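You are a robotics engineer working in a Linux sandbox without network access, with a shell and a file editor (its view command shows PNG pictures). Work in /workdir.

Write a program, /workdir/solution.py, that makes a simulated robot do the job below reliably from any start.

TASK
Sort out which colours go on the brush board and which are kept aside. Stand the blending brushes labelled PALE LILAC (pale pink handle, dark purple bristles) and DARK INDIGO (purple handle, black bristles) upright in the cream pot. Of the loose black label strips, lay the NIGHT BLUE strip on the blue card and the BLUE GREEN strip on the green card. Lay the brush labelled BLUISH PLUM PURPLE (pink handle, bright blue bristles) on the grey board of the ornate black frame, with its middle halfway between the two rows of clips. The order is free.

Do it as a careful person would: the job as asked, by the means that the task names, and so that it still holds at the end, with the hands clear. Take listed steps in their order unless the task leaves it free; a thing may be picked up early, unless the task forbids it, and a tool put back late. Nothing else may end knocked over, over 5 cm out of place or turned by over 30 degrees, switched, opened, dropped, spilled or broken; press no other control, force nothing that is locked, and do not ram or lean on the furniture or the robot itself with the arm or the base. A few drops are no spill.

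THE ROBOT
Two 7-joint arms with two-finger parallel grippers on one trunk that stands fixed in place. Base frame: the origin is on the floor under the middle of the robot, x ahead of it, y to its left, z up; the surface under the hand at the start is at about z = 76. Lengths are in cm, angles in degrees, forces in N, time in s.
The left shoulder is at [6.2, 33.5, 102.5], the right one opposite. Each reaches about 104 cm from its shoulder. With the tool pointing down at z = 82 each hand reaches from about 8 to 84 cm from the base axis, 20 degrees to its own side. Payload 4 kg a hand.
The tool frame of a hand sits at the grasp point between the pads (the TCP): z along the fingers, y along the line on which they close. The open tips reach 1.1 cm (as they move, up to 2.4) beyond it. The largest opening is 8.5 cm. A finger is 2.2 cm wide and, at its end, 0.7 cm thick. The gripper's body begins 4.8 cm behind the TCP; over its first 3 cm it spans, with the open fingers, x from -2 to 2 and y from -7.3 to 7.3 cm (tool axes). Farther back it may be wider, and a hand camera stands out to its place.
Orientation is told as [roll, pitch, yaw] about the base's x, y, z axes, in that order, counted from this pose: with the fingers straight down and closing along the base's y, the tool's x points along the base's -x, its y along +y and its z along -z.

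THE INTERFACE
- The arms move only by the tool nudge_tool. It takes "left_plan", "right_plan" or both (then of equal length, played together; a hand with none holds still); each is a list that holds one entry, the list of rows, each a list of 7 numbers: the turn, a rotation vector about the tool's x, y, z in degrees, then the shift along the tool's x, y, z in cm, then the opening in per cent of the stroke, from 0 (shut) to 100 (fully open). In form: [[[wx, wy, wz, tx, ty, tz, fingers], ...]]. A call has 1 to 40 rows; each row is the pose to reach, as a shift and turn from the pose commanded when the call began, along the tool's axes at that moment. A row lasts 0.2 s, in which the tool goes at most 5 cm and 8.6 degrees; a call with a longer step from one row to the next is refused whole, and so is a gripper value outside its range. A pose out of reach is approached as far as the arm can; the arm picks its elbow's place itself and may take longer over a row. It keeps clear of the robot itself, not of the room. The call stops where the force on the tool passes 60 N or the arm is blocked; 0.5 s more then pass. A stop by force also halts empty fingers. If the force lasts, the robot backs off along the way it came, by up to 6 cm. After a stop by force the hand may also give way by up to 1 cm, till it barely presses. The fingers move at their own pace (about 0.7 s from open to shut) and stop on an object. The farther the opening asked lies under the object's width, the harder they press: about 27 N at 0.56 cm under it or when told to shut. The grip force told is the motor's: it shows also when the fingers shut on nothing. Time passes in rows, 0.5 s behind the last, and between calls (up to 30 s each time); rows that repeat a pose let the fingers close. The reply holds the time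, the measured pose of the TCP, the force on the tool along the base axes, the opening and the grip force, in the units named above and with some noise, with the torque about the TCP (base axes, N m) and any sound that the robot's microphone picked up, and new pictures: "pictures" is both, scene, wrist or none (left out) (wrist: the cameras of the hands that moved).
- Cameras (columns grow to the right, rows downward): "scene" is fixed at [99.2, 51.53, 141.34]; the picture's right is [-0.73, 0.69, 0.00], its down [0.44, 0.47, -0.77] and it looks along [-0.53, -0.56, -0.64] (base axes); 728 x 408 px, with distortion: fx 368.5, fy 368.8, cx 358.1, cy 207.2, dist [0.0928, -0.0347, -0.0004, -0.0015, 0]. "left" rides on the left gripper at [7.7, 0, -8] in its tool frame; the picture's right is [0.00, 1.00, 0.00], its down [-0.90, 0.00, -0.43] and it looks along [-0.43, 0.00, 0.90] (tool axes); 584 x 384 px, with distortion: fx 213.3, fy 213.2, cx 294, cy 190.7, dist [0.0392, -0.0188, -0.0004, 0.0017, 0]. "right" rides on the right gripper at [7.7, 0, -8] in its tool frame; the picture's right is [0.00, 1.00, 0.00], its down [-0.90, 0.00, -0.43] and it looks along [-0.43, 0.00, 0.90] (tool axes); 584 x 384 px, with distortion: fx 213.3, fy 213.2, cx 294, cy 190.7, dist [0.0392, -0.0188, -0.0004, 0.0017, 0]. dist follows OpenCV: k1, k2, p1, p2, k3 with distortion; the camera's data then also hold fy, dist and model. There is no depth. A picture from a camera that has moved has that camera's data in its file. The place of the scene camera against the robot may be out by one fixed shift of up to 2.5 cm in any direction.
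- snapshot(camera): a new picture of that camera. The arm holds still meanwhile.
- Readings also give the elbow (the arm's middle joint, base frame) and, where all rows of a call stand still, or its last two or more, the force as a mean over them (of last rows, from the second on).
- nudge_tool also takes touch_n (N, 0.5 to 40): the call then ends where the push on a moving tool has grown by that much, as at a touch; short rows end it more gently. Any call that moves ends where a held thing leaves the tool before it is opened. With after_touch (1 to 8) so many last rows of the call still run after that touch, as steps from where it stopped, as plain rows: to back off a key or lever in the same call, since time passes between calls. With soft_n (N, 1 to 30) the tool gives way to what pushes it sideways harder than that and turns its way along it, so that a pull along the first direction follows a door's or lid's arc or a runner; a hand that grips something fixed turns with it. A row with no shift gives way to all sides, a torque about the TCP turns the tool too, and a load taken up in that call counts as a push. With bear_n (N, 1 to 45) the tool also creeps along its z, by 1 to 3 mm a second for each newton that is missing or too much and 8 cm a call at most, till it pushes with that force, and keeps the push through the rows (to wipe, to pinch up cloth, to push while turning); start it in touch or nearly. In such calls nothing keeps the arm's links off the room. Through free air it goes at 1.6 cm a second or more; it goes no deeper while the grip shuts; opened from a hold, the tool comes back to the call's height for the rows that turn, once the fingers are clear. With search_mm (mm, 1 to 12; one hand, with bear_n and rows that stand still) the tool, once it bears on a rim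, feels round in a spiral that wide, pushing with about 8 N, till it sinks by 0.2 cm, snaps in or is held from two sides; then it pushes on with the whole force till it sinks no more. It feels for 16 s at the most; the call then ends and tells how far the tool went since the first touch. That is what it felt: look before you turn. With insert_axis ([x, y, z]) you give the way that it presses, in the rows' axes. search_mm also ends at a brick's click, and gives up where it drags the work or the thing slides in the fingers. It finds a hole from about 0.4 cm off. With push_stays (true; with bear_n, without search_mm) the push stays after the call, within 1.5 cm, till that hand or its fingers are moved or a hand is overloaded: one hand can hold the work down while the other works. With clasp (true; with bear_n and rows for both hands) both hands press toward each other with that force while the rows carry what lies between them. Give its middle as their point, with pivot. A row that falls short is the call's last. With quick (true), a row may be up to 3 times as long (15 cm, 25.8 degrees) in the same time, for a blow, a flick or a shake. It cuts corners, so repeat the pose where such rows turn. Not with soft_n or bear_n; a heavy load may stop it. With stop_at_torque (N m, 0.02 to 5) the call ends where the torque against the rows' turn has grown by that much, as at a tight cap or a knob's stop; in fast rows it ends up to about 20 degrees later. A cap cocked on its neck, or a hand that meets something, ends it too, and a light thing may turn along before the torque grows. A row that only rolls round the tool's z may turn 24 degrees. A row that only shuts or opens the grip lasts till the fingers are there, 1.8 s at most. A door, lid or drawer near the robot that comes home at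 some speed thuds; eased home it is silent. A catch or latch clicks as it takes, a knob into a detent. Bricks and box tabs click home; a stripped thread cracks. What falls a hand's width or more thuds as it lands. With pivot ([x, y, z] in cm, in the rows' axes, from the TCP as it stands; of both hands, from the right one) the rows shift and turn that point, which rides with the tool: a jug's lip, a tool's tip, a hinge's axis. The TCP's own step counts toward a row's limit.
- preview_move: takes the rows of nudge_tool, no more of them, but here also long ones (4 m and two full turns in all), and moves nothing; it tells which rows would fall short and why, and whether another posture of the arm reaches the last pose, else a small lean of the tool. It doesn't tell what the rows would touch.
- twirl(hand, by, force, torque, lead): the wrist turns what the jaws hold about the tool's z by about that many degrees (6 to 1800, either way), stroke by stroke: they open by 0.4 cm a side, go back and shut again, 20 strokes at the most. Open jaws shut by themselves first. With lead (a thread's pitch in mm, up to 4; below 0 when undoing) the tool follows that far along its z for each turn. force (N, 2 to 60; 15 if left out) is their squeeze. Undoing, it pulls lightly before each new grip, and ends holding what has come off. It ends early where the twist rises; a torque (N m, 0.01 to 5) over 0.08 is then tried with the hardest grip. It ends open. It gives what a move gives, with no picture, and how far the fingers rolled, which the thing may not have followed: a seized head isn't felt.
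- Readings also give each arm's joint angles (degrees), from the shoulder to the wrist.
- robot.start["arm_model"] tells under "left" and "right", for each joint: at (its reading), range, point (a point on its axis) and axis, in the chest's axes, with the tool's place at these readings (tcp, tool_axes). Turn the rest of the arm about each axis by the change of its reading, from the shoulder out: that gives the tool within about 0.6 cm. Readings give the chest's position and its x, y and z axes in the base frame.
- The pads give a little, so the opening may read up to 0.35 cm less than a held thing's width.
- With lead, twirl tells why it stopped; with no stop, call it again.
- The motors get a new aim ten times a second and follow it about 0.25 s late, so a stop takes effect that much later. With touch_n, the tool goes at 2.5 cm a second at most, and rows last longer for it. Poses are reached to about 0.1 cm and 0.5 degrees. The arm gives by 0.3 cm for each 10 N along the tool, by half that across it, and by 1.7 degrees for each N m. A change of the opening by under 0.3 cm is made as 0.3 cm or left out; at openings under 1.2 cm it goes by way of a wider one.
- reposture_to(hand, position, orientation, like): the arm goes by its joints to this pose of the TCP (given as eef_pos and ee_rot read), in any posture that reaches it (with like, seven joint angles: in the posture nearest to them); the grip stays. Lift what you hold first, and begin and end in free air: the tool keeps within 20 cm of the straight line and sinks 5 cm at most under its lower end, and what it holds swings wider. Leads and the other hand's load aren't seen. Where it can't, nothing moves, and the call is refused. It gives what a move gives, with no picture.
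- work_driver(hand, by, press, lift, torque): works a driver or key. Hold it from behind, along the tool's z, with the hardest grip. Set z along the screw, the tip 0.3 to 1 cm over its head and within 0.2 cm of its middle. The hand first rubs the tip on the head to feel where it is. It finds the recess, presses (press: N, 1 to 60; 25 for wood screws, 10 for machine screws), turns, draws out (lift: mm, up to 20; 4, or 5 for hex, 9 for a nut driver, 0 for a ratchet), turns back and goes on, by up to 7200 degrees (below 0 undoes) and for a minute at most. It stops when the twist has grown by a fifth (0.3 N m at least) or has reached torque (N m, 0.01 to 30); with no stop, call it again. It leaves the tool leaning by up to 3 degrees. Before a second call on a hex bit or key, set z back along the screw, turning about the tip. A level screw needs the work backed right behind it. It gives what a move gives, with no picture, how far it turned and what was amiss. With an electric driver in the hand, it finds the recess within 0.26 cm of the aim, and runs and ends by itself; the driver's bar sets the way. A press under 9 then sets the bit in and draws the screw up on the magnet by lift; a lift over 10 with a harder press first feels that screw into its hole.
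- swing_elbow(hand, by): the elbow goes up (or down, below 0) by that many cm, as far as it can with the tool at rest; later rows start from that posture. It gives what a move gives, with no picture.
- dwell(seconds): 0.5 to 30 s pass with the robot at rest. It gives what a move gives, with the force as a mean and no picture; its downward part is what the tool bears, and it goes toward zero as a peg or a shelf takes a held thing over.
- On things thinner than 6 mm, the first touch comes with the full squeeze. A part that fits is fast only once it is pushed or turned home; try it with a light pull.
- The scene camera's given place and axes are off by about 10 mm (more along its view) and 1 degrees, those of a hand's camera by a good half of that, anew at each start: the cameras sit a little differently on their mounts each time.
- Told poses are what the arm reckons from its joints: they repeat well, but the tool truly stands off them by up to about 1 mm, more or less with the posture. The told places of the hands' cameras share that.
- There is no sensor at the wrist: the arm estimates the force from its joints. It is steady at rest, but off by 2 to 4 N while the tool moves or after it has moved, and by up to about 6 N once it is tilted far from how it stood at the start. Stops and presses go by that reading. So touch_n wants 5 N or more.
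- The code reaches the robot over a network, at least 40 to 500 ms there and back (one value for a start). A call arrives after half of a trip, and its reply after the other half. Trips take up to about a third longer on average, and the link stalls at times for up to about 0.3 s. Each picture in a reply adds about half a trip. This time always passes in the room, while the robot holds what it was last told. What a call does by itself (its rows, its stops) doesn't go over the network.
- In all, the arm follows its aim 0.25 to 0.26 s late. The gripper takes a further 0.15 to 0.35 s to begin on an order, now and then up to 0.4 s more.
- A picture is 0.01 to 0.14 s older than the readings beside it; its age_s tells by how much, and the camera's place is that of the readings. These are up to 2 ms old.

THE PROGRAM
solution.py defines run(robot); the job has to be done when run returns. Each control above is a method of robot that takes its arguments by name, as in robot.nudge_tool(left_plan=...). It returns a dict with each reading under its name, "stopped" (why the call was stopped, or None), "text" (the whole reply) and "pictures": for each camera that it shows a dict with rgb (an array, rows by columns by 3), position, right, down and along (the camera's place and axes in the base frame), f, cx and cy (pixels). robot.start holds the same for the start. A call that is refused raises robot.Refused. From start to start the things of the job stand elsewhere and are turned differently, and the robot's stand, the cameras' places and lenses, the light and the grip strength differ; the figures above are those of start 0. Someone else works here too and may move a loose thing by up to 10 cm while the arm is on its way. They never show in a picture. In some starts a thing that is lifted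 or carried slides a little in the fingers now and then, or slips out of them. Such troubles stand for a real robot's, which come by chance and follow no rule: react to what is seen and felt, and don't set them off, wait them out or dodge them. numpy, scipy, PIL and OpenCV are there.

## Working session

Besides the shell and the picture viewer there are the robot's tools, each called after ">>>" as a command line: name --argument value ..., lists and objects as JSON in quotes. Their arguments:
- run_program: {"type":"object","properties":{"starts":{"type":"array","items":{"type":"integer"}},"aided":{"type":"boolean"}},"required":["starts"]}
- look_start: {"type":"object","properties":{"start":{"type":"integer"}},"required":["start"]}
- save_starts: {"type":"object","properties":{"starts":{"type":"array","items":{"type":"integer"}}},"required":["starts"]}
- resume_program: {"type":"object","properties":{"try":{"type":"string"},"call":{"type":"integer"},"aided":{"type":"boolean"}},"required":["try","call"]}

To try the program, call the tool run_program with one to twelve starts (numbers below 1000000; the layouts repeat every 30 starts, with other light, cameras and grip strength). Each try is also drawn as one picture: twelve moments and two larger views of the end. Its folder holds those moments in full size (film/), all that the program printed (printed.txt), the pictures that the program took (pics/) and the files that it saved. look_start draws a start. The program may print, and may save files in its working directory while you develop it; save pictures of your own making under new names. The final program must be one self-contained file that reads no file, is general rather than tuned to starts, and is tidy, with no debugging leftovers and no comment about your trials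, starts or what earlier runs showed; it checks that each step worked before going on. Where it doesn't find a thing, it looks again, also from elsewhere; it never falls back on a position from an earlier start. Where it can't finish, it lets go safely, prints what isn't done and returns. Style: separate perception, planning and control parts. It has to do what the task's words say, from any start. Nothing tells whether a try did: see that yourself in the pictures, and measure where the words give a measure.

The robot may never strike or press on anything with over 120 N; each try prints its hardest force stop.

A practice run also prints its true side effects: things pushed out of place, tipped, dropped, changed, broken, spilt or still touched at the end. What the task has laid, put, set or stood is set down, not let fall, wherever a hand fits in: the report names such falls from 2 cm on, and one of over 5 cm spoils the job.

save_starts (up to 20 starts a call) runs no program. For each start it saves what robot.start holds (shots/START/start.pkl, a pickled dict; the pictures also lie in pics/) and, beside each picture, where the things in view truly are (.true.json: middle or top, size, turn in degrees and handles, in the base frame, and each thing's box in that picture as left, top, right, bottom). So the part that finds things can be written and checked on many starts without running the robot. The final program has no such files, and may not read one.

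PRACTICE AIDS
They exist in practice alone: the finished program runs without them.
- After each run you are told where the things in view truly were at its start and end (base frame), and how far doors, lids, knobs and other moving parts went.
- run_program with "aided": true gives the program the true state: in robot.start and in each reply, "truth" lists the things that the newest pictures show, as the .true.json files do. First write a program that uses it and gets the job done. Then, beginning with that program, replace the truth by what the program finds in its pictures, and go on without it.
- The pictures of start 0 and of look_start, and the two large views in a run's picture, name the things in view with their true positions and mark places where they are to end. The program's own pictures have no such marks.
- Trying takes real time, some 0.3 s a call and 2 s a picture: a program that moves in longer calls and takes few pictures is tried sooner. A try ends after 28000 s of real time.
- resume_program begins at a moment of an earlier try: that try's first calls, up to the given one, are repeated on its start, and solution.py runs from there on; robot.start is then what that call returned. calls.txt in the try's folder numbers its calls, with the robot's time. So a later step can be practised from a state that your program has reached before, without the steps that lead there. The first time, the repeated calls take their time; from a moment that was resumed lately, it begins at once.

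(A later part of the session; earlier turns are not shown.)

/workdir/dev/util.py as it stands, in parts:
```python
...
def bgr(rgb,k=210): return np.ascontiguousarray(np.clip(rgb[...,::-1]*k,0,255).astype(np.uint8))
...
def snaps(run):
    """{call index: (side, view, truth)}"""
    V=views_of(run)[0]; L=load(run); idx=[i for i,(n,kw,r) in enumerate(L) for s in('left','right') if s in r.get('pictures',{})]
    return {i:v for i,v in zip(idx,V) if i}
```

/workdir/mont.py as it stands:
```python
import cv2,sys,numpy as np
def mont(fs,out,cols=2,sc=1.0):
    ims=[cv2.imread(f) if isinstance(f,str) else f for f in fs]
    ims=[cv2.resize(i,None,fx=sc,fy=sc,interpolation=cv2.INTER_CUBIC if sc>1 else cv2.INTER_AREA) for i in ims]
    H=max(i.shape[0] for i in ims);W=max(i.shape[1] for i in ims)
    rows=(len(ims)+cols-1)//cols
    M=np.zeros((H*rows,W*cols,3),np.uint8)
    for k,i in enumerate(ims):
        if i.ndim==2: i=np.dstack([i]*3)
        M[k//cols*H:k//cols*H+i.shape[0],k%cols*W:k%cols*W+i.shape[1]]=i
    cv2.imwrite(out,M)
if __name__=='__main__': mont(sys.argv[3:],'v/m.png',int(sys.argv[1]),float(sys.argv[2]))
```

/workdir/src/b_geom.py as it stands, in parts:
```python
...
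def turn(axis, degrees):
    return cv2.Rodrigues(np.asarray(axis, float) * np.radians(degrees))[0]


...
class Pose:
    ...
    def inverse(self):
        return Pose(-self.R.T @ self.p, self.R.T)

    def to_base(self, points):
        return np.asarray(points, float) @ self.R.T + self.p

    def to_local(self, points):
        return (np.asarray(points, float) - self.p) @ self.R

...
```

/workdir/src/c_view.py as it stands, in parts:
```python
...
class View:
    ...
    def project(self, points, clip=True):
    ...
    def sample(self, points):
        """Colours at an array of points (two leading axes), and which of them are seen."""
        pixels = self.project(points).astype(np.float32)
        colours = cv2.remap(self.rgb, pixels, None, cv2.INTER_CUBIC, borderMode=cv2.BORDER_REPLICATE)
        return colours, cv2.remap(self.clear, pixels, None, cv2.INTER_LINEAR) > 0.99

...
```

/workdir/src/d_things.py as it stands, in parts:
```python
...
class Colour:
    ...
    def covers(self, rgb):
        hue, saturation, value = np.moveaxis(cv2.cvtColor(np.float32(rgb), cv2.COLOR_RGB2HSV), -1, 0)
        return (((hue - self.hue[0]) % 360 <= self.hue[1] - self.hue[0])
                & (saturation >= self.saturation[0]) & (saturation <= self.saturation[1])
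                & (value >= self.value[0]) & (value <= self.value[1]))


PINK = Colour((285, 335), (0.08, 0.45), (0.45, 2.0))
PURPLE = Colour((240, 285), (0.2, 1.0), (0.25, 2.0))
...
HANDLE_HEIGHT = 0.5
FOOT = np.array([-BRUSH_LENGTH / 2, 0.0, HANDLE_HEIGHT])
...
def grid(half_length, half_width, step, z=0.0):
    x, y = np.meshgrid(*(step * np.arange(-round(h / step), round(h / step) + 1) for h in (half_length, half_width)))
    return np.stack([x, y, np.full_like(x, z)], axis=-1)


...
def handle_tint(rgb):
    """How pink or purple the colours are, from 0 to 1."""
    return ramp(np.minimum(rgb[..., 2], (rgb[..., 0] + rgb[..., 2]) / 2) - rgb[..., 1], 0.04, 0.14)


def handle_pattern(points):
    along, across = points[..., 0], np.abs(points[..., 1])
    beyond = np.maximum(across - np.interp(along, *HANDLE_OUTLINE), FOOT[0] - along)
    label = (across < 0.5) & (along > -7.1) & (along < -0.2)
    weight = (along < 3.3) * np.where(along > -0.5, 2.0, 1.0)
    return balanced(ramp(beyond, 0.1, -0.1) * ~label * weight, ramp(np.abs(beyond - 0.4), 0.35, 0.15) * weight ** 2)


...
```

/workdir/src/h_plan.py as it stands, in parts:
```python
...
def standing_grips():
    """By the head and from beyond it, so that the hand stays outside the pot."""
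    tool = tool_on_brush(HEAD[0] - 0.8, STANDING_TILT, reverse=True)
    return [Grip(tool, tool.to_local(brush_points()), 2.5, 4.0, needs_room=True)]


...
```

```bash
cd /workdir && cat src/e_scene.py; cat dev/tr.py; cat dev/inhand.py; cat dev/lg.py; cat dev/logwrap.py; cat dev/util.py
```

```text
# ======================================================================
# Perception: what is known of the scene
# ======================================================================

READING_DISTANCE = 11.5
LEGIBLE_DEPTH = 14.5
FAIR_READING = 0.54
CLEAR_CONTRAST = 0.19


@dataclass(frozen=True)
class Brush:
    name: str
    handle: Colour
    bristles: Colour
    look_distance = 21.0

    def find(self, view, scene):
        brush = self._find_at(view, scene, TABLE_Z)
        if brush and BOARD in scene.things and scene.things[BOARD].depth_of(brush.middle) > 0.0:
            return self._find_at(view, scene, BOARD_Z)
        return brush

    def _find_at(self, view, scene, floor):
        """By its colours; one that has fallen on its bristles, as the handle that is no other brush's."""
        brush = find_brush(view, floor, self.handle, self.bristles)
        if brush or self not in scene.handled:
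            return brush
        return best_of(brush for brush in find_handles(view, floor)
                       if brush.score > 0.5 and has_handle(view, brush, self.handle) and not scene.is_other(brush, self))

    def is_there(self, view, scene):
        return brush_is_there(view, scene.things[self], self.bristles)


@dataclass(frozen=True)
class Strip:
    name: str
    look_distance = 15.0

    def find(self, view, scene):
        """Only where it is known to lie: anywhere else it has to be read first."""
        known = scene.things.get(self)
        return known and best_of(strip for strip in find_strips(view)
                                 if coincide(strip, known, 1.4) and abs(strip.size[0] - known.size[0]) < 0.5)

    def is_there(self, view, scene):
        strip = self.find(view, scene)
        return bool(strip) and coincide(strip, scene.things[self], 0.7)


@dataclass(frozen=True)
class Card:
    name: str
    colour: Colour
    look_distance = 28.0

    def find(self, view, scene):
        return find_card(view, self.colour)

    def is_there(self, view, scene):
        return card_is_there(view, scene.things[self], self.colour)


@dataclass(frozen=True)
class Landmark:
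    name: str
    finder: Callable
    look_distance: float

    def find(self, view, scene):
        return self.finder(view)


POT = Landmark("cream pot", find_pot, 20.0)
BOARD = Landmark("grey board", find_board, 36.0)


class Scene:
    """The latest sighting of each item, the other brushes and strips, and where the table is bare."""

    STEP = 0.25

    def __init__(self):
        self.things = {}
        self.standing = {}
        self.handled = set()
        self.bystanders = []
        self.unread = []
        self.readings = []
        self.cells = plane_points(WORK_AREA, TABLE_Z, self.STEP)
        self.bare = np.zeros(self.cells.shape[:2], bool)

    def note(self, item, thing):
        if item is POT and POT in self.things:
            shift = thing.middle - self.things[POT].middle
            self.standing = {brush: pose.shifted(shift) for brush, pose in self.standing.items()}
        self.things[item] = thing
        self.bystanders = [other for other in self.bystanders if not is_same(thing, other)]

    def note_lifted(self, item):
        self.bare |= self.things[item].depth_of(self.cells) > 0.0

    def note_moved(self, item, pose):
        thing = self.things[item]
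        self.things[item] = replace(thing, middle=at_height(pose.p, thing.middle[2]), direction=bearing(pose.R[:, 0]))

    def note_view(self, view):
        """Keep track of what the hands must stay clear of."""
        if view.camera.p[2] > RIM_Z + 10.0 and (pot := find_pot(view)):
            if POT not in self.things or ground_distance(pot.middle, self.things[POT].middle) > 1.0:
                self.note(POT, pot)
        top, rays = TopView(view, TABLE_Z, self.STEP, WORK_AREA), unit(view.camera.p - self.cells)
        shown = top.seen & (rays[..., 2] > 0.62)
        for height in np.linspace(0.0, RIM_Z - TABLE_Z, 4) if POT in self.things else ():
            passing = self.cells + rays * height / rays[..., 2:] - self.things[POT].middle
            shown &= np.linalg.norm(passing[..., :2], axis=-1) > POT_RADIUS + 0.8
        self.bare[shown] = TABLE_WHITE.covers(cv2.blur(top.rgb, (3, 3)))[shown]

    def note_survey(self, items, views):
        """Keep, for each item, what the nearest of the views that show it says."""
        for view in views:
            self.note_view(view)
            self.note_bystanders(view, find_handles(view, TABLE_Z) + find_strips(view))
        for item in items:
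            sightings = [(np.linalg.norm(view.camera.p - thing.middle), thing)
                         for view in views if (thing := item.find(view, self))]
            if sightings:
                self.note(item, min(sightings, key=lambda sighting: sighting[0])[1])

    def note_bystanders(self, view, things):
        new = [thing for thing in distinct(things, 0.0)
               if unit(view.camera.p - thing.middle)[2] > 0.7 and not self.is_other(thing, None)]
        self.bystanders += new
        self.unread += filter(is_strip, new)

    def note_readings(self, view, items):
        self.note_bystanders(view, find_strips(view))
        legible = [strip for strip in find_strips(view) if view.camera.to_local(strip.middle)[2] < LEGIBLE_DEPTH
                   and unit(view.camera.p - strip.middle)[2] > 0.76]
        self.readings += [(strip, {item: reads_as(view, strip, item.name) for item in items}) for strip in legible
                          if not any(is_same(strip, named) for named in self.things.values())]

    def name_strips(self):
        """Give each missing item the strip that reads best as it, over all close views of that strip."""
        ranked = []
        for strip, matches in self.readings:
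            same = [other_matches for other, other_matches in self.readings if is_same(strip, other)]
            ranked += [((matches[item] + np.mean([each[item] for each in same])) / 2, item, strip) for item in matches]
        for match, item, strip in sorted(ranked, key=lambda entry: -entry[0]):
            if match > FAIR_READING and item not in self.things and strip in dict(self.readings):
                self.note(item, strip)
                self.readings = [reading for reading in self.readings if not is_same(strip, reading[0])]

    def is_other(self, thing, item):
        """Whether the thing lies just where something other than the item is known to lie."""
        known = self.bystanders + [other for key, other in self.things.items() if key != item]
        return any(is_same(thing, other) for other in known)


import pickle,sys,numpy as np
L=[]
with open(sys.argv[1]+'/log.pkl','rb') as f:
    while True:
        try: L.append(pickle.load(f))
        except Exception: break
last=None
for i,(n,kw,r) in list(enumerate(L)):
    T=r.get('truth')
    if T is None or n!='nudge_tool': continue
    s='left' if 'left_plan' in kw else 'right'
    x=[(t['centre'],t['yaw'],t['tilt'],t['foot_top_z']) for t in T if t['name']=='blending brush' and t['tilt']>40 and t['centre'][2]<90]
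    if x and x!=last: print(i,r[s+'_eef_pos'],r[s+'_wrist_force'],r[s+'_gripper_width'],x,[t['centre'][:2] for t in T if t['name']=='brush pot']); last=x
"""Pose of the held brush in the tool frame, printed when it changes."""
exec(open('/workdir/dev/util.py').read())
for run in sys.argv[1:]:
    L=load(run); last=None; out=[]
    for i,(n,kw,r) in enumerate(L):
        if n not in('nudge_tool','reposture_to') or 'refused' in r: continue
        s='left' if 'left_plan' in kw or kw.get('hand')=='left' else 'right'
        if r['stopped'] and 'as was asked' not in r['stopped']: out.append(f'{i} STOP {r["stopped"][:70]}')
        if r[s+'_finger_force']<8: last=None; continue
        P=Pose(np.array(r[s+'_eef_pos']),Rotation.from_euler("xyz",r[s+"_ee_rot"],degrees=True).as_matrix()@TOOL_DOWN)
        B=[P.to_local(t['centre']) for t in r.get('truth',[]) if t['name']=='blending brush']
        if not B: continue
        b=min(B,key=np.linalg.norm)
        if last is None or np.linalg.norm(b-last)>.25: out.append(f'{"*" if last is None else "CHANGED "}{i} {np.round(b,1)} w{r[s+"_gripper_width"]} f{r[s+"_finger_force"]:.0f}'); last=b
    print(run,'; '.join(out))
import pickle,sys,numpy as np
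L=[]
with open(sys.argv[1]+'/log.pkl','rb') as f:
    while True:
        try: L.append(pickle.load(f))
        except Exception: break
a=int(sys.argv[2]) if len(sys.argv)>2 else 0; b=int(sys.argv[3]) if len(sys.argv)>3 else None
for i,(n,kw,r) in list(enumerate(L))[a:b]:
    s=kw.get('hand') or kw.get('camera') or ('left' if 'left_plan' in kw else 'right')
    if 'refused' in r: print(i,n,'REFUSED',r['refused'])
    elif n=='preview_move': print(i,'preview',r['text'][:200])
    elif n=='snapshot': print(i,'snap',s)
    else:
        ex=[l for l in r['text'].split('\n') if not l.startswith(('left_','right_','chest','time')) and 'allow' not in l]
        print(i,n[:5],s[0],r['time'],r[s+'_eef_pos'],np.round(r[s+'_ee_rot']).astype(int),'F',r[s+'_wrist_force'][2],'w',r[s+'_gripper_width'],np.round(r[s+'_joint angles']).astype(int),' '.join(ex)[:170].replace('the force on the tool changed by as much as was asked; the commanded pose now lies on the row\'s line, as far along as the tool got','TOUCH'))


import pickle as _pk
class _Log:
    def __init__(s, robot):
        s._r = robot; s.start = robot.start; s.Refused = robot.Refused
        s._f = open('log.pkl', 'wb'); _pk.dump(('start', {}, robot.start), s._f)
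    def __getattr__(s, name):
        def call(**kw):
            try: rep = getattr(s._r, name)(**kw)
            except s.Refused as e:
                _pk.dump((name, kw, {'refused': str(e)}), s._f); raise
            _pk.dump((name, kw, rep), s._f); s._f.flush()
            if rep.get('time', 0) > 1500: raise RuntimeError('time cap')
            return rep
        return call
_run = run
def run(robot):
    _run(_Log(robot))
import glob,pickle,time,sys
sys.path.insert(0,'/workdir')
from mont import mont
for _f in sorted(glob.glob('/workdir/src/*.py')): exec(compile(open(_f).read(),_f,'exec'))
I=Pose(np.zeros(3),np.eye(3))
CAM=Pose(CAMERA_ON_TOOL,Rotation.from_matrix(np.column_stack([[0,1,0],[-.9026,0,-.4305],[-.4305,0,.9026]])).as_matrix())
def mkview(pic,w=8.5,mount=I):
    c=Pose(np.array(pic['position']),Rotation.from_matrix(np.column_stack([pic['right'],pic['down'],pic['along']])).as_matrix())
    return View(pic,c@CAM.inverse(),w,mount)
def bgr(rgb,k=210): return np.ascontiguousarray(np.clip(rgb[...,::-1]*k,0,255).astype(np.uint8))
def load(d):
    out=[]
    with open(d+'/log.pkl','rb') as f:
        while True:
            try: out.append(pickle.load(f))
            except Exception: return out
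def views_of(run):
    """[(side, view, truth)] of a logged run, with fitted mounts (cached)."""
    import os
    L=load(run); rd=dict(L[0][2]); raw=[]
    for n,kw,r in L:
        if n not in('snapshot','preview_move'): rd.update(r)
        for s in('left','right'):
            if s in r.get('pictures',{}):
                rot=Rotation.from_euler("xyz",rd[s+"_ee_rot"],degrees=True).as_matrix()@TOOL_DOWN
                raw.append((s,r['pictures'][s],Pose(np.array(rd[s+'_eef_pos']),rot),rd[s+'_gripper_width'],r.get('truth',[])))
    f=run+'/mounts.pkl'
    if os.path.exists(f): M={s:Pose(*m) for s,m in pickle.load(open(f,'rb')).items()}
    else:
        M={s:fit_mount([View(p,t,w,I) for k,p,t,w,_ in raw if k==s][1:6]) for s in('left','right')}
        pickle.dump({s:(m.p,m.R) for s,m in M.items()},open(f,'wb'))
    return [(s,View(p,t,w,M[s]),T) for s,p,t,w,T in raw],L[0][2].get('truth',[])
def snaps(run):
    """{call index: (side, view, truth)}"""
    V=views_of(run)[0]; L=load(run); idx=[i for i,(n,kw,r) in enumerate(L) for s in('left','right') if s in r.get('pictures',{})]
    return {i:v for i,v in zip(idx,V) if i}
```

```bash
cd /workdir && for r in 023_start15 023_start29; do echo == $r; python3 dev/tr.py runs/$r | cut -c1-260 | head -60; python3 dev/inhand.py runs/$r; done
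```

```text
== 023_start15
179 [45.57, 20.87, 91.31] [-1.0, -1.9, -1.8] 2.56 [([45.2, 22.5, 84.7], -74.0, 95, [77.2, 92.2])] [[44.8, 24.6]]
180 [45.87, 19.04, 91.37] [-1.9, -2.9, -1.9] 2.56 [([45.5, 20.7, 84.7], -74.0, 95, [77.2, 92.3])] [[44.8, 24.6]]
181 [45.88, 19.09, 90.62] [-1.7, -2.6, -1.0] 2.56 [([45.5, 20.7, 84.0], -74.0, 95, [76.5, 91.5])] [[44.8, 24.6]]
182 [45.88, 19.09, 90.69] [-1.4, -2.4, -1.6] 2.56 [([45.5, 20.7, 84.1], -74.0, 94, [76.5, 91.6])] [[44.8, 24.6]]
183 [45.87, 19.1, 90.72] [-1.4, -2.4, -1.4] 2.68 [([45.6, 20.5, 84.0], -75.0, 95, [76.5, 91.5])] [[44.8, 24.6]]
238 [43.52, 28.5, 91.47] [0.3, 0.1, 1.2] 2.48 [([44.4, 25.8, 85.6], 109.0, 107, [78.1, 93.0]), ([45.6, 20.5, 84.0], -75.0, 95, [76.5, 91.5])] [[44.8, 24.6]]
239 [42.96, 30.21, 91.47] [1.0, -2.2, -1.6] 2.48 [([43.9, 27.5, 85.6], 109.0, 107, [78.1, 93.0]), ([45.6, 20.5, 84.0], -75.0, 95, [76.5, 91.5])] [[44.8, 24.6]]
240 [42.95, 30.24, 89.86] [0.6, 0.3, 0.9] 2.48 [([43.9, 27.5, 84.0], 109.0, 107, [76.5, 91.4]), ([45.6, 20.5, 84.0], -75.0, 95, [76.5, 91.5])] [[44.8, 24.6]]
241 [42.97, 30.21, 90.0] [0.8, 0.1, 0.5] 2.48 [([43.9, 27.5, 84.1], 109.0, 107, [76.6, 91.6]), ([45.6, 20.5, 84.0], -75.0, 95, [76.5, 91.5])] [[44.8, 24.6]]
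242 [42.98, 30.21, 89.99] [0.6, 0.2, 0.7] 2.6 [([44.1, 26.8, 82.7], 111.0, 122, [75.8, 89.6]), ([45.3, 20.4, 84.0], -97.0, 95, [76.4, 91.5])] [[44.8, 24.6]]
runs/023_start15 *43 [-1.7  0.   1.1] w0.76 f32; *155 [-1.9  0.1  1.4] w0.76 f32; *174 [3.  0.1 6.2] w2.56 f32; *207 [-1.5 -0.1  1.3] w0.8 f32; *226 [ 2.9 -0.   6.1] w2.48 f32; CHANGED 227 [ 1.8 -0.   6.5] w2.48 f32; CHANGED 229 [ 1.5 -0.1  6.4] w2.48 f32
== 023_start29
173 [35.59, 22.24, 91.42] [-0.8, 0.9, 0.0] 2.56 [([34.5, 25.4, 85.5], -71.0, 109, [78.1, 93.0])] [[34.3, 25.7]]
174 [36.13, 20.55, 91.46] [-0.6, 0.1, -0.6] 2.56 [([35.0, 23.7, 85.6], -71.0, 109, [78.2, 93.0])] [[34.3, 25.7]]
175 [36.11, 20.59, 89.83] [-1.4, 0.6, 0.6] 2.56 [([35.0, 23.7, 83.9], -71.0, 109, [76.5, 91.4])] [[34.3, 25.7]]
176 [36.11, 20.6, 89.86] [-1.5, 0.6, 0.6] 2.56 [([35.0, 23.7, 84.0], -71.0, 109, [76.6, 91.4])] [[34.3, 25.7]]
177 [36.11, 20.6, 89.87] [-1.3, 0.6, 0.7] 2.68 [([34.9, 23.4, 82.7], -70.0, 122, [75.7, 89.7])] [[34.3, 25.7]]
224 [31.63, 22.93, 91.44] [-1.4, 0.0, 0.3] 2.48 [([32.7, 24.2, 85.1], -125.0, 95, [77.6, 92.6]), ([35.5, 23.5, 82.7], -80.0, 120, [75.6, 89.8])] [[34.3, 25.7]]
225 [30.48, 21.52, 91.49] [-1.2, -0.5, 0.6] 2.48 [([31.5, 22.8, 85.2], -125.0, 95, [77.6, 92.7]), ([35.5, 23.5, 82.7], -80.0, 120, [75.6, 89.8])] [[34.3, 25.7]]
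226 [30.48, 21.57, 90.34] [-1.0, -1.6, 1.3] 2.48 [([31.5, 22.9, 84.0], -125.0, 95, [76.5, 91.5]), ([35.5, 23.5, 82.7], -80.0, 120, [75.6, 89.8])] [[34.3, 25.7]]
227 [30.47, 21.56, 90.37] [-1.3, -1.8, -0.1] 2.48 [([31.5, 22.8, 84.1], -125.0, 95, [76.5, 91.6]), ([35.5, 23.5, 82.7], -80.0, 120, [75.6, 89.8])] [[34.3, 25.7]]
228 [30.48, 21.58, 90.39] [-1.4, -1.7, 0.1] 2.59 [([31.4, 22.7, 84.0], -124.0, 95, [76.4, 91.5]), ([35.5, 23.5, 82.7], -80.0, 120, [75.6, 89.8])] [[34.3, 25.7]]
runs/023_start29 *44 [-1.8  0.1  1.2] w0.76 f30; *149 [-1.9 -0.1  1.3] w0.76 f31; *167 [ 2.8 -0.   6.1] w2.56 f31; CHANGED 168 [ 1.2 -0.   6.6] w2.56 f31; *198 [-1.8  0.1  1.3] w0.76 f31; *219 [2.8 0.1 6.1] w2.48 f31
```

```bash
cd /workdir && cat src/c_view.py src/b_geom.py; python3 dev/lg.py runs/023_start15 224 240 | cut -c1-170; python3 dev/lg.py runs/023_start29 166 174 | cut -c1-170; cat dev/show.py
```

```text
# ======================================================================
# Perception: cameras
# ======================================================================

CAMERA_ON_TOOL = np.array([7.7, 0.0, -8.0])


def disc(radius):
    size = 2 * int(round(radius)) + 1
    return cv2.getStructuringElement(cv2.MORPH_ELLIPSE, (size, size))


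def ramp(values, zero, one):
    return np.clip((values - zero) / (one - zero), 0.0, 1.0)


def plane_points(area, z, step):
    x, y = np.meshgrid(*(np.arange(low, high, step) for low, high in zip(*area)))
    return np.stack([x, y, np.full_like(x, z)], axis=-1)


class View:
    """One picture of a hand camera; its colours are scaled so that the table is white."""

    def __init__(self, picture, tool, opening, mount, load=None):
        axes = np.column_stack([picture["right"], picture["down"], picture["along"]])
        self.told = Pose(np.array(picture["position"], float), Rotation.from_matrix(axes).as_matrix())
        self.camera = self.told @ mount
        self.tool, self.opening = tool, opening
        self.focal = np.array([picture["f"], picture.get("fy", picture["f"])])
        self.middle = np.array([picture["cx"], picture["cy"]])
        self.dist = np.array(picture.get("dist", np.zeros(5)), float)
        rgb = np.asarray(picture["rgb"], np.float32)
        self.clear = self._clear_of_gripper(rgb.shape[:2], load)
        pixels = rgb[self.clear > 0]
        pale = pixels[np.ptp(pixels, axis=1) <= 0.25 * pixels.max(axis=1)]
        pale = pale if len(pale) else pixels
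        bright = pale[pale[:, 0] >= np.percentile(pale[:, 0], 50)]
        unclipped = bright[bright.max(axis=1) <= max(250, np.percentile(bright.max(axis=1), 20))]
        self.rgb = rgb / np.maximum(np.median(unclipped, axis=0), 1.0)

    def _clear_of_gripper(self, shape, load):
        inner, tip = self.opening / 2, tip_reach(self.opening)
        boxes = [[(-1.5, 1.5), (inner - 0.5, inner + 1.3), (tip - 4.5, tip + 0.4)],
                 [(-1.6, 1.6), (inner - 0.5, inner + 2.0), (tip - 5.5, tip - 1.8)],
                 [(-2.3, 2.1), (inner - 1.5, 8.0), (-7.0, tip - 4.7)]]
        parts = [np.array(list(itertools.product(*box))) * [1, side, 1] for box in boxes for side in (1, -1)]
        clear = np.ones(shape, np.float32)
        for part in parts + ([] if load is None else [load]):
            outline = self.project(self.tool.to_base(part), clip=False)
            cv2.fillConvexPoly(clear, cv2.convexHull(outline.astype(np.int32)), 0.0)
        clear[int(0.85 * shape[0]):] = 0.0
        return clear

    def project(self, points, clip=True):
        local = self.camera.to_local(points)
        depth = np.maximum(local[..., 2], 1e-3)
        x, y = local[..., 0] / depth, local[..., 1] / depth
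        k1, k2, p1, p2, k3 = self.dist
        beyond = x * x + y * y > 2.9
        r2 = np.minimum(x * x + y * y, 2.9)
        radial = 1 + r2 * (k1 + r2 * (k2 + r2 * k3))
        bent = np.stack([x * radial + 2 * p1 * x * y + p2 * (r2 + 2 * x * x),
                         y * radial + p1 * (r2 + 2 * y * y) + 2 * p2 * x * y], axis=-1)
        pixels = bent * self.focal + self.middle
        return np.where(beyond[..., None] & clip, -100.0, pixels)

    def rays(self, pixels):
        bent = (np.reshape(pixels, (-1, 1, 2)) - self.middle) / self.focal
        until = (cv2.TERM_CRITERIA_COUNT, 30, 0)
        flat = cv2.undistortPointsIter(bent, np.eye(3), self.dist, None, None, until)[:, 0]
        return unit(np.c_[flat, np.ones(len(flat))] @ self.camera.R.T)

    def sample(self, points):
        """Colours at an array of points (two leading axes), and which of them are seen."""
        pixels = self.project(points).astype(np.float32)
        colours = cv2.remap(self.rgb, pixels, None, cv2.INTER_CUBIC, borderMode=cv2.BORDER_REPLICATE)
        return colours, cv2.remap(self.clear, pixels, None, cv2.INTER_LINEAR) > 0.99

    def sees(self, points):
        return bool(self.sample(np.reshape(points, (1, -1, 3)))[1].all())

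    def footprint(self, z):
        """The part of the work area, at height z, that the picture shows steeply enough."""
        rows, columns = self.clear.shape
        rays = self.rays(np.array(list(itertools.product(np.linspace(0, columns, 9), np.linspace(0, 0.85 * rows, 7)))))
        spots = self.camera.p + rays * (self.camera.p[2] - z) / np.maximum(-rays[:, 2:], 0.48)
        spots = np.clip(spots[:, :2], *WORK_AREA)
        return spots.min(axis=0) - 1.0, spots.max(axis=0) + 1.0


class TopView:
    """A view redrawn on a level plane: columns run along x, rows along y."""

    def __init__(self, view, z, step, area=None):
        area = view.footprint(z) if area is None else area
        self.origin, self.z, self.step = np.array(area[0], float), z, step
        self.points = plane_points(area, z, step)
        self.rgb, self.seen = view.sample(self.points)
        self.grey = self.rgb.mean(axis=2)

    def to_base(self, cells):
        flat = self.origin + np.asarray(cells, float) * self.step
        return np.concatenate([flat, np.full(flat.shape[:-1] + (1,), self.z)], axis=-1)

    def blobs(self, mask, least_area, whole=True):
        """The cells (column, row) of each patch of the mask; with `whole`, of those seen all round."""
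        labels, _ = ndimage.label(mask & self.seen)
        edge = ndimage.binary_dilation(~self.seen, iterations=2, border_value=1)
        cut = set(np.unique(labels[edge])) if whole else ()
        for label, box in enumerate(ndimage.find_objects(labels), 1):
            rows, columns = np.nonzero(labels[box] == label)
            if label not in cut and len(rows) * self.step ** 2 >= least_area:
                yield np.c_[columns + box[1].start, rows + box[0].start]


def matched_pixels(first, second, step=0.12, patch=10, search=22):
    """Pixels of the same corners in two views."""
    tops = [TopView(view, TABLE_Z + 0.5, step, WORK_AREA) for view in (first, second)]
    greys = [cv2.GaussianBlur(top.grey, (0, 0), 0.8) for top in tops]
    usable = ndimage.minimum_filter(tops[0].seen & tops[1].seen, 2 * patch + 9)
    wide = patch + search
    usable &= np.pad(np.ones(np.array(usable.shape) - 2 * wide, bool), wide)
    corners = cv2.goodFeaturesToTrack(greys[0], 150, 0.03, 8, mask=usable.astype(np.uint8), blockSize=7)
    pairs = []
    for x, y in ([] if corners is None else corners[:, 0].astype(int)):
        likeness = cv2.matchTemplate(greys[1][y - wide:y + wide + 1, x - wide:x + wide + 1],
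                                     greys[0][y - patch:y + patch + 1, x - patch:x + patch + 1],
                                     cv2.TM_CCOEFF_NORMED)
        _, peak, _, (u, v) = cv2.minMaxLoc(likeness)
        if peak > 0.88 and 0 < u < 2 * search and 0 < v < 2 * search:
            fine = [(c - a) / (2 * max(2 * b - a - c, 1e-6))
                    for a, b, c in (likeness[v, u - 1:u + 2], likeness[v - 1:v + 2, u])]
            there = np.array([x + u - search, y + v - search]) + fine
            pairs.append([first.project(tops[0].to_base((x, y))), second.project(tops[1].to_base(there))])
    return np.reshape(pairs, (-1, 2, 2))


def fit_mount(views):
    """The camera's true pose against its told one: rays to one corner have to meet."""
    bundles = []
    for first, second in itertools.combinations(views, 2):
        if np.linalg.norm(first.told.p - second.told.p) > 4.0:
            pairs = matched_pixels(first, second)
            if len(pairs):
                bundles.append([(view.told, view.rays(pairs[:, k]) @ view.camera.R)
                                for k, view in enumerate((first, second))])

    def mount_of(x):
        return Pose(x[:3], Rotation.from_rotvec(x[3:], degrees=True).as_matrix())

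    def misses(x):
        mount, found = mount_of(x), [0.02 * x]
        for (told_a, rays_a), (told_b, rays_b) in bundles:
            a, b = told_a @ mount, told_b @ mount
            found.append(unit(np.cross(rays_a @ a.R.T, rays_b @ b.R.T)) @ (a.p - b.p))
        return np.concatenate(found)

    x = np.zeros(6)
    for scale in (0.3, 0.04):
        x = optimize.least_squares(misses, x, loss="cauchy", f_scale=scale).x
    return mount_of(x)


# ======================================================================
# Geometry
# ======================================================================

TABLE_Z = 76.0
WORK_AREA = ((14.0, -62.0), (104.0, 62.0))
UP = np.array([0.0, 0.0, 1.0])
TOOL_DOWN = np.diag([-1.0, 1.0, -1.0])
FULL_OPENING = 8.5
FINGER_WIDTH = 2.2
FINGER_THICKNESS = 0.7


def unit(v):
    return np.asarray(v, float) / np.linalg.norm(v, axis=-1, keepdims=True)


def turn(axis, degrees):
    return cv2.Rodrigues(np.asarray(axis, float) * np.radians(degrees))[0]


def heading(degrees):
    return np.array([np.cos(np.radians(degrees)), np.sin(np.radians(degrees)), 0.0])


def bearing(v):
    return float(np.degrees(np.arctan2(v[1], v[0])))


def wrap(degrees):
    return (degrees + 180.0) % 360.0 - 180.0


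def at_height(point, z):
    return np.array([point[0], point[1], z], float)


def ground_distance(a, b):
    return float(np.hypot(a[0] - b[0], a[1] - b[1]))


def tool_axes(facing, pitch=0.0):
    """Fingers down, the camera towards `facing`, the fingers pitched that way too."""
    return turn(UP, facing - 180.0) @ turn([0, 1, 0], pitch) @ TOOL_DOWN


def tip_reach(opening):
    """How far the fingertips, which swing on links, stand beyond the TCP."""
    return float(np.sqrt(5.7 ** 2 - ((opening - 1.2) / 2) ** 2) - 3.3)


@dataclass(eq=False)
class Pose:
    p: np.ndarray
    R: np.ndarray

    def __matmul__(self, other):
        return Pose(self.p + self.R @ other.p, self.R @ other.R)

    def inverse(self):
        return Pose(-self.R.T @ self.p, self.R.T)

    def to_base(self, points):
        return np.asarray(points, float) @ self.R.T + self.p

    def to_local(self, points):
        return (np.asarray(points, float) - self.p) @ self.R

    def shifted(self, by):
        return Pose(self.p + by, self.R)

    def raised(self, by):
        return self.shifted(by * UP)

    def backed(self, by):
        return self.shifted(-by * self.R[:, 2])

    def at_height(self, z):
        return Pose(at_height(self.p, z), self.R)

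    def pointed(self, along):
        """The pose turned by the least angle that lays its z along a nearby direction."""
        axis = np.cross(self.R[:, 2], unit(along))
        return Pose(self.p, Rotation.from_quat([*axis, 1.0 + self.R[:, 2] @ unit(along)]).as_matrix() @ self.R)

    def turn_to(self, other):
        return Rotation.from_matrix(self.R.T @ other.R).as_rotvec(degrees=True)

    def gap_to(self, other):
        return np.linalg.norm(other.p - self.p), np.linalg.norm(self.turn_to(other))

    def towards(self, other, share):
        step = Rotation.from_rotvec(share * self.turn_to(other), degrees=True).as_matrix()
        return Pose(self.p + share * (other.p - self.p), self.R @ step)


def pose_with(local_point, at, axes):
    """The tool pose with these axes that brings a point riding with the tool to `at`."""
    return Pose(np.asarray(at, float) - axes @ np.asarray(local_point, float), axes)


224 nudge l 472.4 [50.32, 44.57, 81.19] [  0  55 -52] F 1.3 w 4.04 [  29   71   45   71    1   83 -124] 
225 nudge l 474.7 [50.3, 44.51, 78.37] [  0  55 -52] F 1.9 w 4.04 [  28   74   44   70    0   82 -125] 
226 nudge l 477.1 [50.34, 44.53, 78.38] [  0  55 -52] F 0.2 w 2.48 [  28   74   44   70    0   82 -125] 
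227 nudge l 478.9 [50.28, 44.51, 82.36] [  0  55 -52] F -2.3 w 2.48 [  29   70   46   71    1   84 -123] 
228 preview every row is in reach
229 nudge l 485.2 [43.2, 28.62, 102.49] [  0 -40 -70] F 0.9 w 2.48 [  4  11  34 115 -48  73 -58] 
230 nudge l 486.5 [43.44, 28.53, 102.6] [  0 -40 -70] F -0.3 w 2.48 [  4  11  34 114 -48  73 -58] 
231 snap left
232 preview every row is in reach
233 nudge l 491.1 [45.77, 19.43, 110.03] [  0   0 -80] F -1.7 w 2.48 [  36   15   24   80   -6   86 -113] 
234 snap left
235 preview every row is in reach
236 nudge l 495.6 [43.53, 28.57, 102.55] [  0 -40 -70] F -0.2 w 2.48 [  2  11  32 114 -48  72 -59] 
237 snap left
238 nudge l 501.6 [43.52, 28.5, 91.47] [  0 -40 -70] F 1.2 w 2.48 [ -1  24  31 124 -60  63 -37] 
239 nudge l 503.6 [42.96, 30.21, 91.47] [  0 -40 -70] F -1.6 w 2.48 [ -4  25  32 124 -59  65 -35] 
166 nudge r 323.1 [41.57, -15.36, 78.38] [ 0 55 94] F 0.5 w 4.04 [  69   66   32   85   10   74 -136] 
167 nudge r 325.4 [41.57, -15.35, 78.4] [ 0 55 94] F 0.9 w 2.56 [  69   66   32   85   10   74 -136] 
168 nudge r 327.1 [41.53, -15.29, 82.4] [ 0 55 94] F -0.8 w 2.56 [  70   61   34   86   11   77 -135] 
169 preview every row is in reach
170 nudge r 333.0 [35.76, 22.23, 102.53] [  0 -39 110] F -0.7 w 2.56 [ 48  32   4  80 -46  58 -93] 
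171 nudge r 334.1 [35.57, 22.25, 102.62] [  0 -40 110] F -1.5 w 2.56 [ 48  32   4  80 -46  59 -93] 
172 snap right
173 nudge r 339.8 [35.59, 22.24, 91.42] [  0 -40 110] F 0.0 w 2.56 [ 45  40  -1  88 -53  46 -79] 
import pickle,sys,numpy as np,cv2
sys.path.insert(0,'/workdir'); from mont import mont
ims=[];L=None
for a in sys.argv[3:]:
    if not a.isdigit():
        L=[]
        with open(a+'/log.pkl','rb') as f:
            while True:
                try: L.append(pickle.load(f))
                except Exception: break
    else:
        for p in L[int(a)][2]['pictures'].values():
            im=np.ascontiguousarray(np.asarray(p['rgb'],np.uint8)[...,::-1]); cv2.putText(im,a,(5,25),0,.8,(0,0,255),2); ims.append(im)
mont(ims,'/workdir/v/m.png',int(sys.argv[1]),float(sys.argv[2]))
```

```bash
cd /workdir && python3 dev/show.py 3 1.0 runs/023_start15 178 231 234 237 runs/023_start29 172 223
```

```text
(no output)
```

View /workdir/v/m.png

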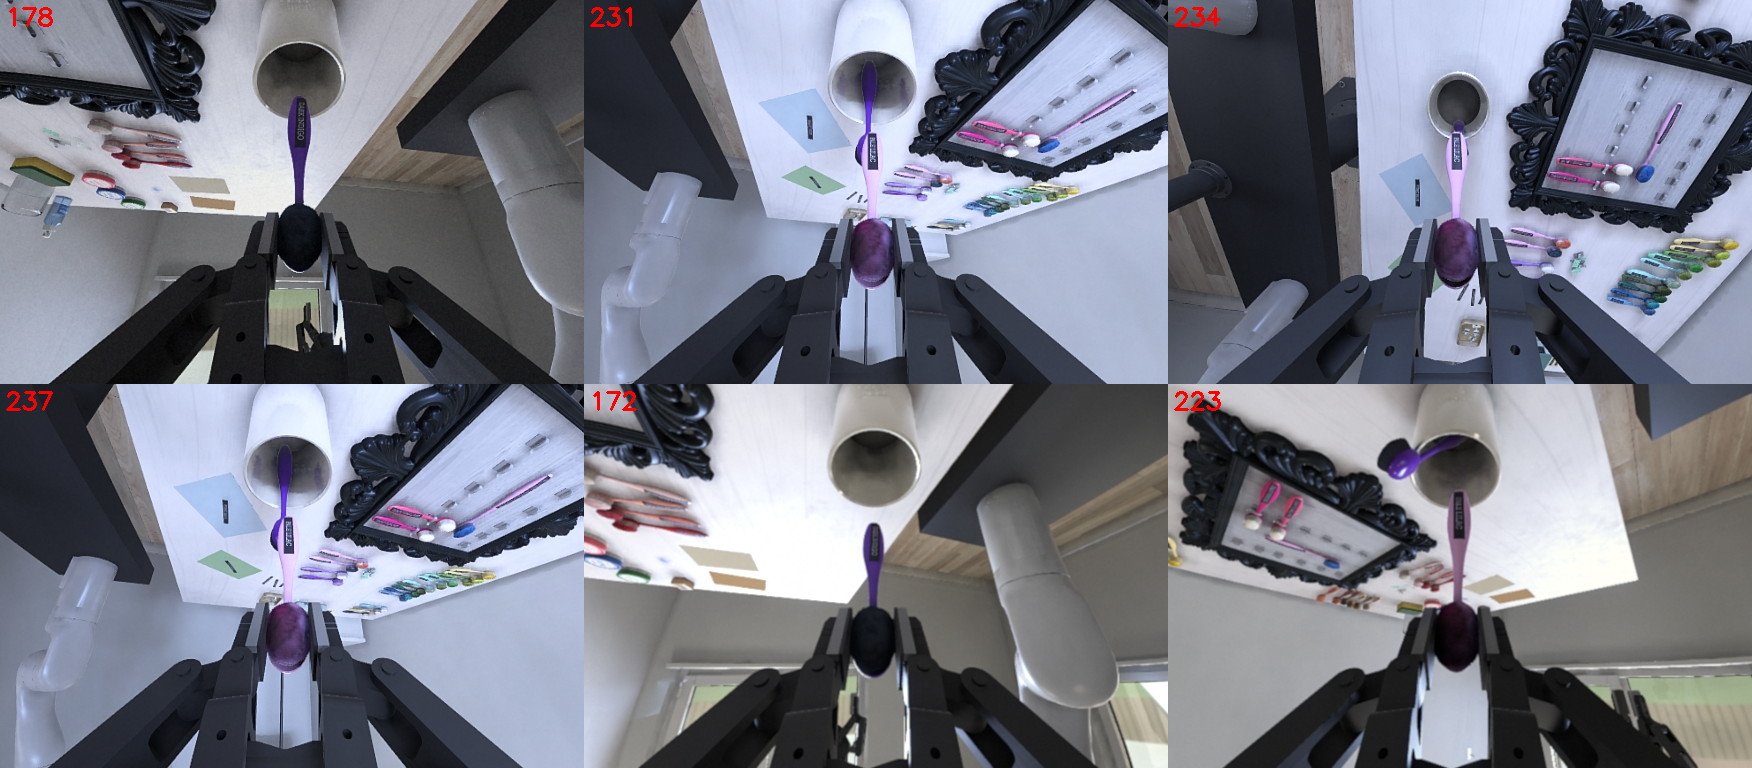

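```bash
cd /workdir && cat dev/ed.py; cat > dev/ev_held.py <<'EOF'
exec(open('/workdir/dev/util.py').read())
def swing_rates(view, held, handle):
    points = grid(8.4, 1.8, 0.1, HANDLE_HEIGHT)
    weights = handle_pattern(points)
    hue = replace(handle, saturation=(0.0, 1.0), value=(0.0, 2.0))
    def rate(swing):
        colours, _ = view.sample((Pose(view.tool.p, view.tool.R @ turn([0, 1, 0], swing)) @ held).to_base(points))
        colours = colours / np.maximum(colours.max(axis=2, keepdims=True), 0.3)
        return np.sum(weights * handle_tint(colours) * hue.covers(colours))
    S=np.arange(-40,41)
    return S,np.array([rate(s) for s in S])
g=standing_grips()[0]
for run in sys.argv[1:]:
    try: SN=snaps(run)
    except Exception as e: print(run,'ERR',e); continue
    for i,(s,v,T) in SN.items():
        if not 2.2<v.opening<2.8: continue
        B=[t for t in T if t['name']=='blending brush' and np.linalg.norm(v.tool.to_local(t['centre']))<8]
        if not B: continue
        b=B[0]
        nom=v.tool@g.tool.inverse()
        ntilt=np.degrees(np.arccos(nom.R[2,2]))
        best=None
        for h,n in((PINK,'pink'),(PURPLE,'purple')):
            S,R=swing_rates(v,g.tool.inverse(),h)
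            if best is None or R.max()>best[0]: best=(R.max(),S[R.argmax()],n)
        print(run,i,'true',round(b['tilt']-ntilt,1),np.round(v.tool.to_local(b['centre']),1),'found',best[1],'score %.2f'%best[0],best[2], 'ntilt',round(ntilt))
EOF
OMP_NUM_THREADS=1 python3 dev/ev_held.py runs/023_* runs/018_start8 runs/018_start11 runs/018_start20 runs/017_start0
```

```text
def sub(path,old,new):
    s=open('/workdir/'+path).read(); assert s.count(old)==1,(path,s.count(old),old[:60]); open('/workdir/'+path,'w').write(s.replace(old,new))
def between(path,a,b,new):
    s=open('/workdir/'+path).read(); i=s.index(a); j=s.index(b,i+1) if b else len(s); open('/workdir/'+path,'w').write(s[:i]+new+s[j:])
runs/023_start13 176 true -0.6 [2.9 0.  6.3] found 1 score 0.92 purple ntilt 95
runs/023_start13 227 true -0.4 [2.8 0.  6.1] found -6 score 0.56 pink ntilt 94
runs/023_start15 178 true 0.4 [3.  0.1 6.2] found 1 score 0.76 purple ntilt 95
runs/023_start15 231 true 13.4 [ 1.5 -0.   6.4] found -12 score 0.27 pink ntilt 95
runs/023_start15 234 true 13.0 [ 1.5 -0.1  6.3] found -13 score 0.58 pink ntilt 55
runs/023_start15 237 true 12.5 [ 1.6 -0.1  6.3] found -15 score 0.30 pink ntilt 95
runs/023_start22 170 true 0.5 [2.8 0.  6.3] found 0 score 0.86 purple ntilt 95
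runs/023_start22 223 true -0.5 [ 2.9 -0.   6.1] found 1 score 0.66 pink ntilt 95
runs/023_start25 167 true 0.5 [ 2.7 -0.   6. ] found 0 score 0.94 purple ntilt 95
runs/023_start25 219 true -0.4 [ 2.9 -0.1  6.1] found -3 score 0.79 pink ntilt 94
runs/023_start26 179 true 0.4 [2.8 0.  6. ] found -1 score 0.88 purple ntilt 95
runs/023_start26 233 true 0.7 [ 2.8 -0.   6.3] found 0 score 0.73 pink ntilt 94
runs/023_start29 172 true 14.3 [ 1.2 -0.1  6.7] found -14 score 0.92 purple ntilt 95
runs/023_start29 223 true 0.7 [2.7 0.1 6. ] found 0 score 0.85 pink ntilt 94
runs/018_start8 199 true 3.4 [2.6 0.1 5.8] found -6 score 0.77 purple ntilt 95
runs/018_start8 248 true 3.7 [2.5 0.  6. ] found -8 score 0.58 pink ntilt 94
runs/018_start11 183 true 0.4 [2.8 0.  6.1] found 1 score 0.96 purple ntilt 95
runs/018_start11 236 true -0.5 [2.9 0.1 6.2] found -10 score 0.47 pink ntilt 95
runs/018_start20 183 true 1.6 [2.8 0.  6.2] found -1 score 0.64 purple ntilt 94
runs/018_start20 234 true 0.4 [2.8 0.  6.1] found 1 score 0.87 pink ntilt 95
runs/017_start0 34 true -0.1 [ 3.  -0.   6.3] found -29 score 0.07 purple ntilt 0
runs/017_start0 41 true 0.1 [2.9 0.  6.3] found -30 score 0.12 purple ntilt 99
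```

```bash
cd /workdir && cat > dev/held_pics.py <<'EOF'
exec(open('/workdir/dev/util.py').read())
g=standing_grips()[0]; out=[]; data=[]
for run in sys.argv[1:]:
    for i,(s,v,T) in snaps(run).items():
        if not 2.2<v.opening<2.8: continue
        B=[t for t in T if t['name']=='blending brush' and np.linalg.norm(v.tool.to_local(t['centre']))<8]
        if not B: continue
        nom=v.tool@g.tool.inverse(); true=B[0]['tilt']-np.degrees(np.arccos(nom.R[2,2]))
        im=bgr(v.rgb,190)[60:300,245:345]; im=cv2.resize(im,None,fx=1.7,fy=1.7)
        f=v.project(nom.to_base(FOOT)); cv2.circle(im,(int((f[0]-245)*1.7),int((f[1]-60)*1.7)),2,(0,255,0),-1)
        cv2.putText(im,f'{run[-7:]} {i} {true:.0f}',(2,14),0,.5,(0,0,255),1); out.append(im)
mont(out,'/workdir/v/m.png',10,1.0)
EOF
OMP_NUM_THREADS=1 python3 dev/held_pics.py runs/023_* runs/018_start8 runs/018_start11 runs/018_start20
```

```text
(no output)
```

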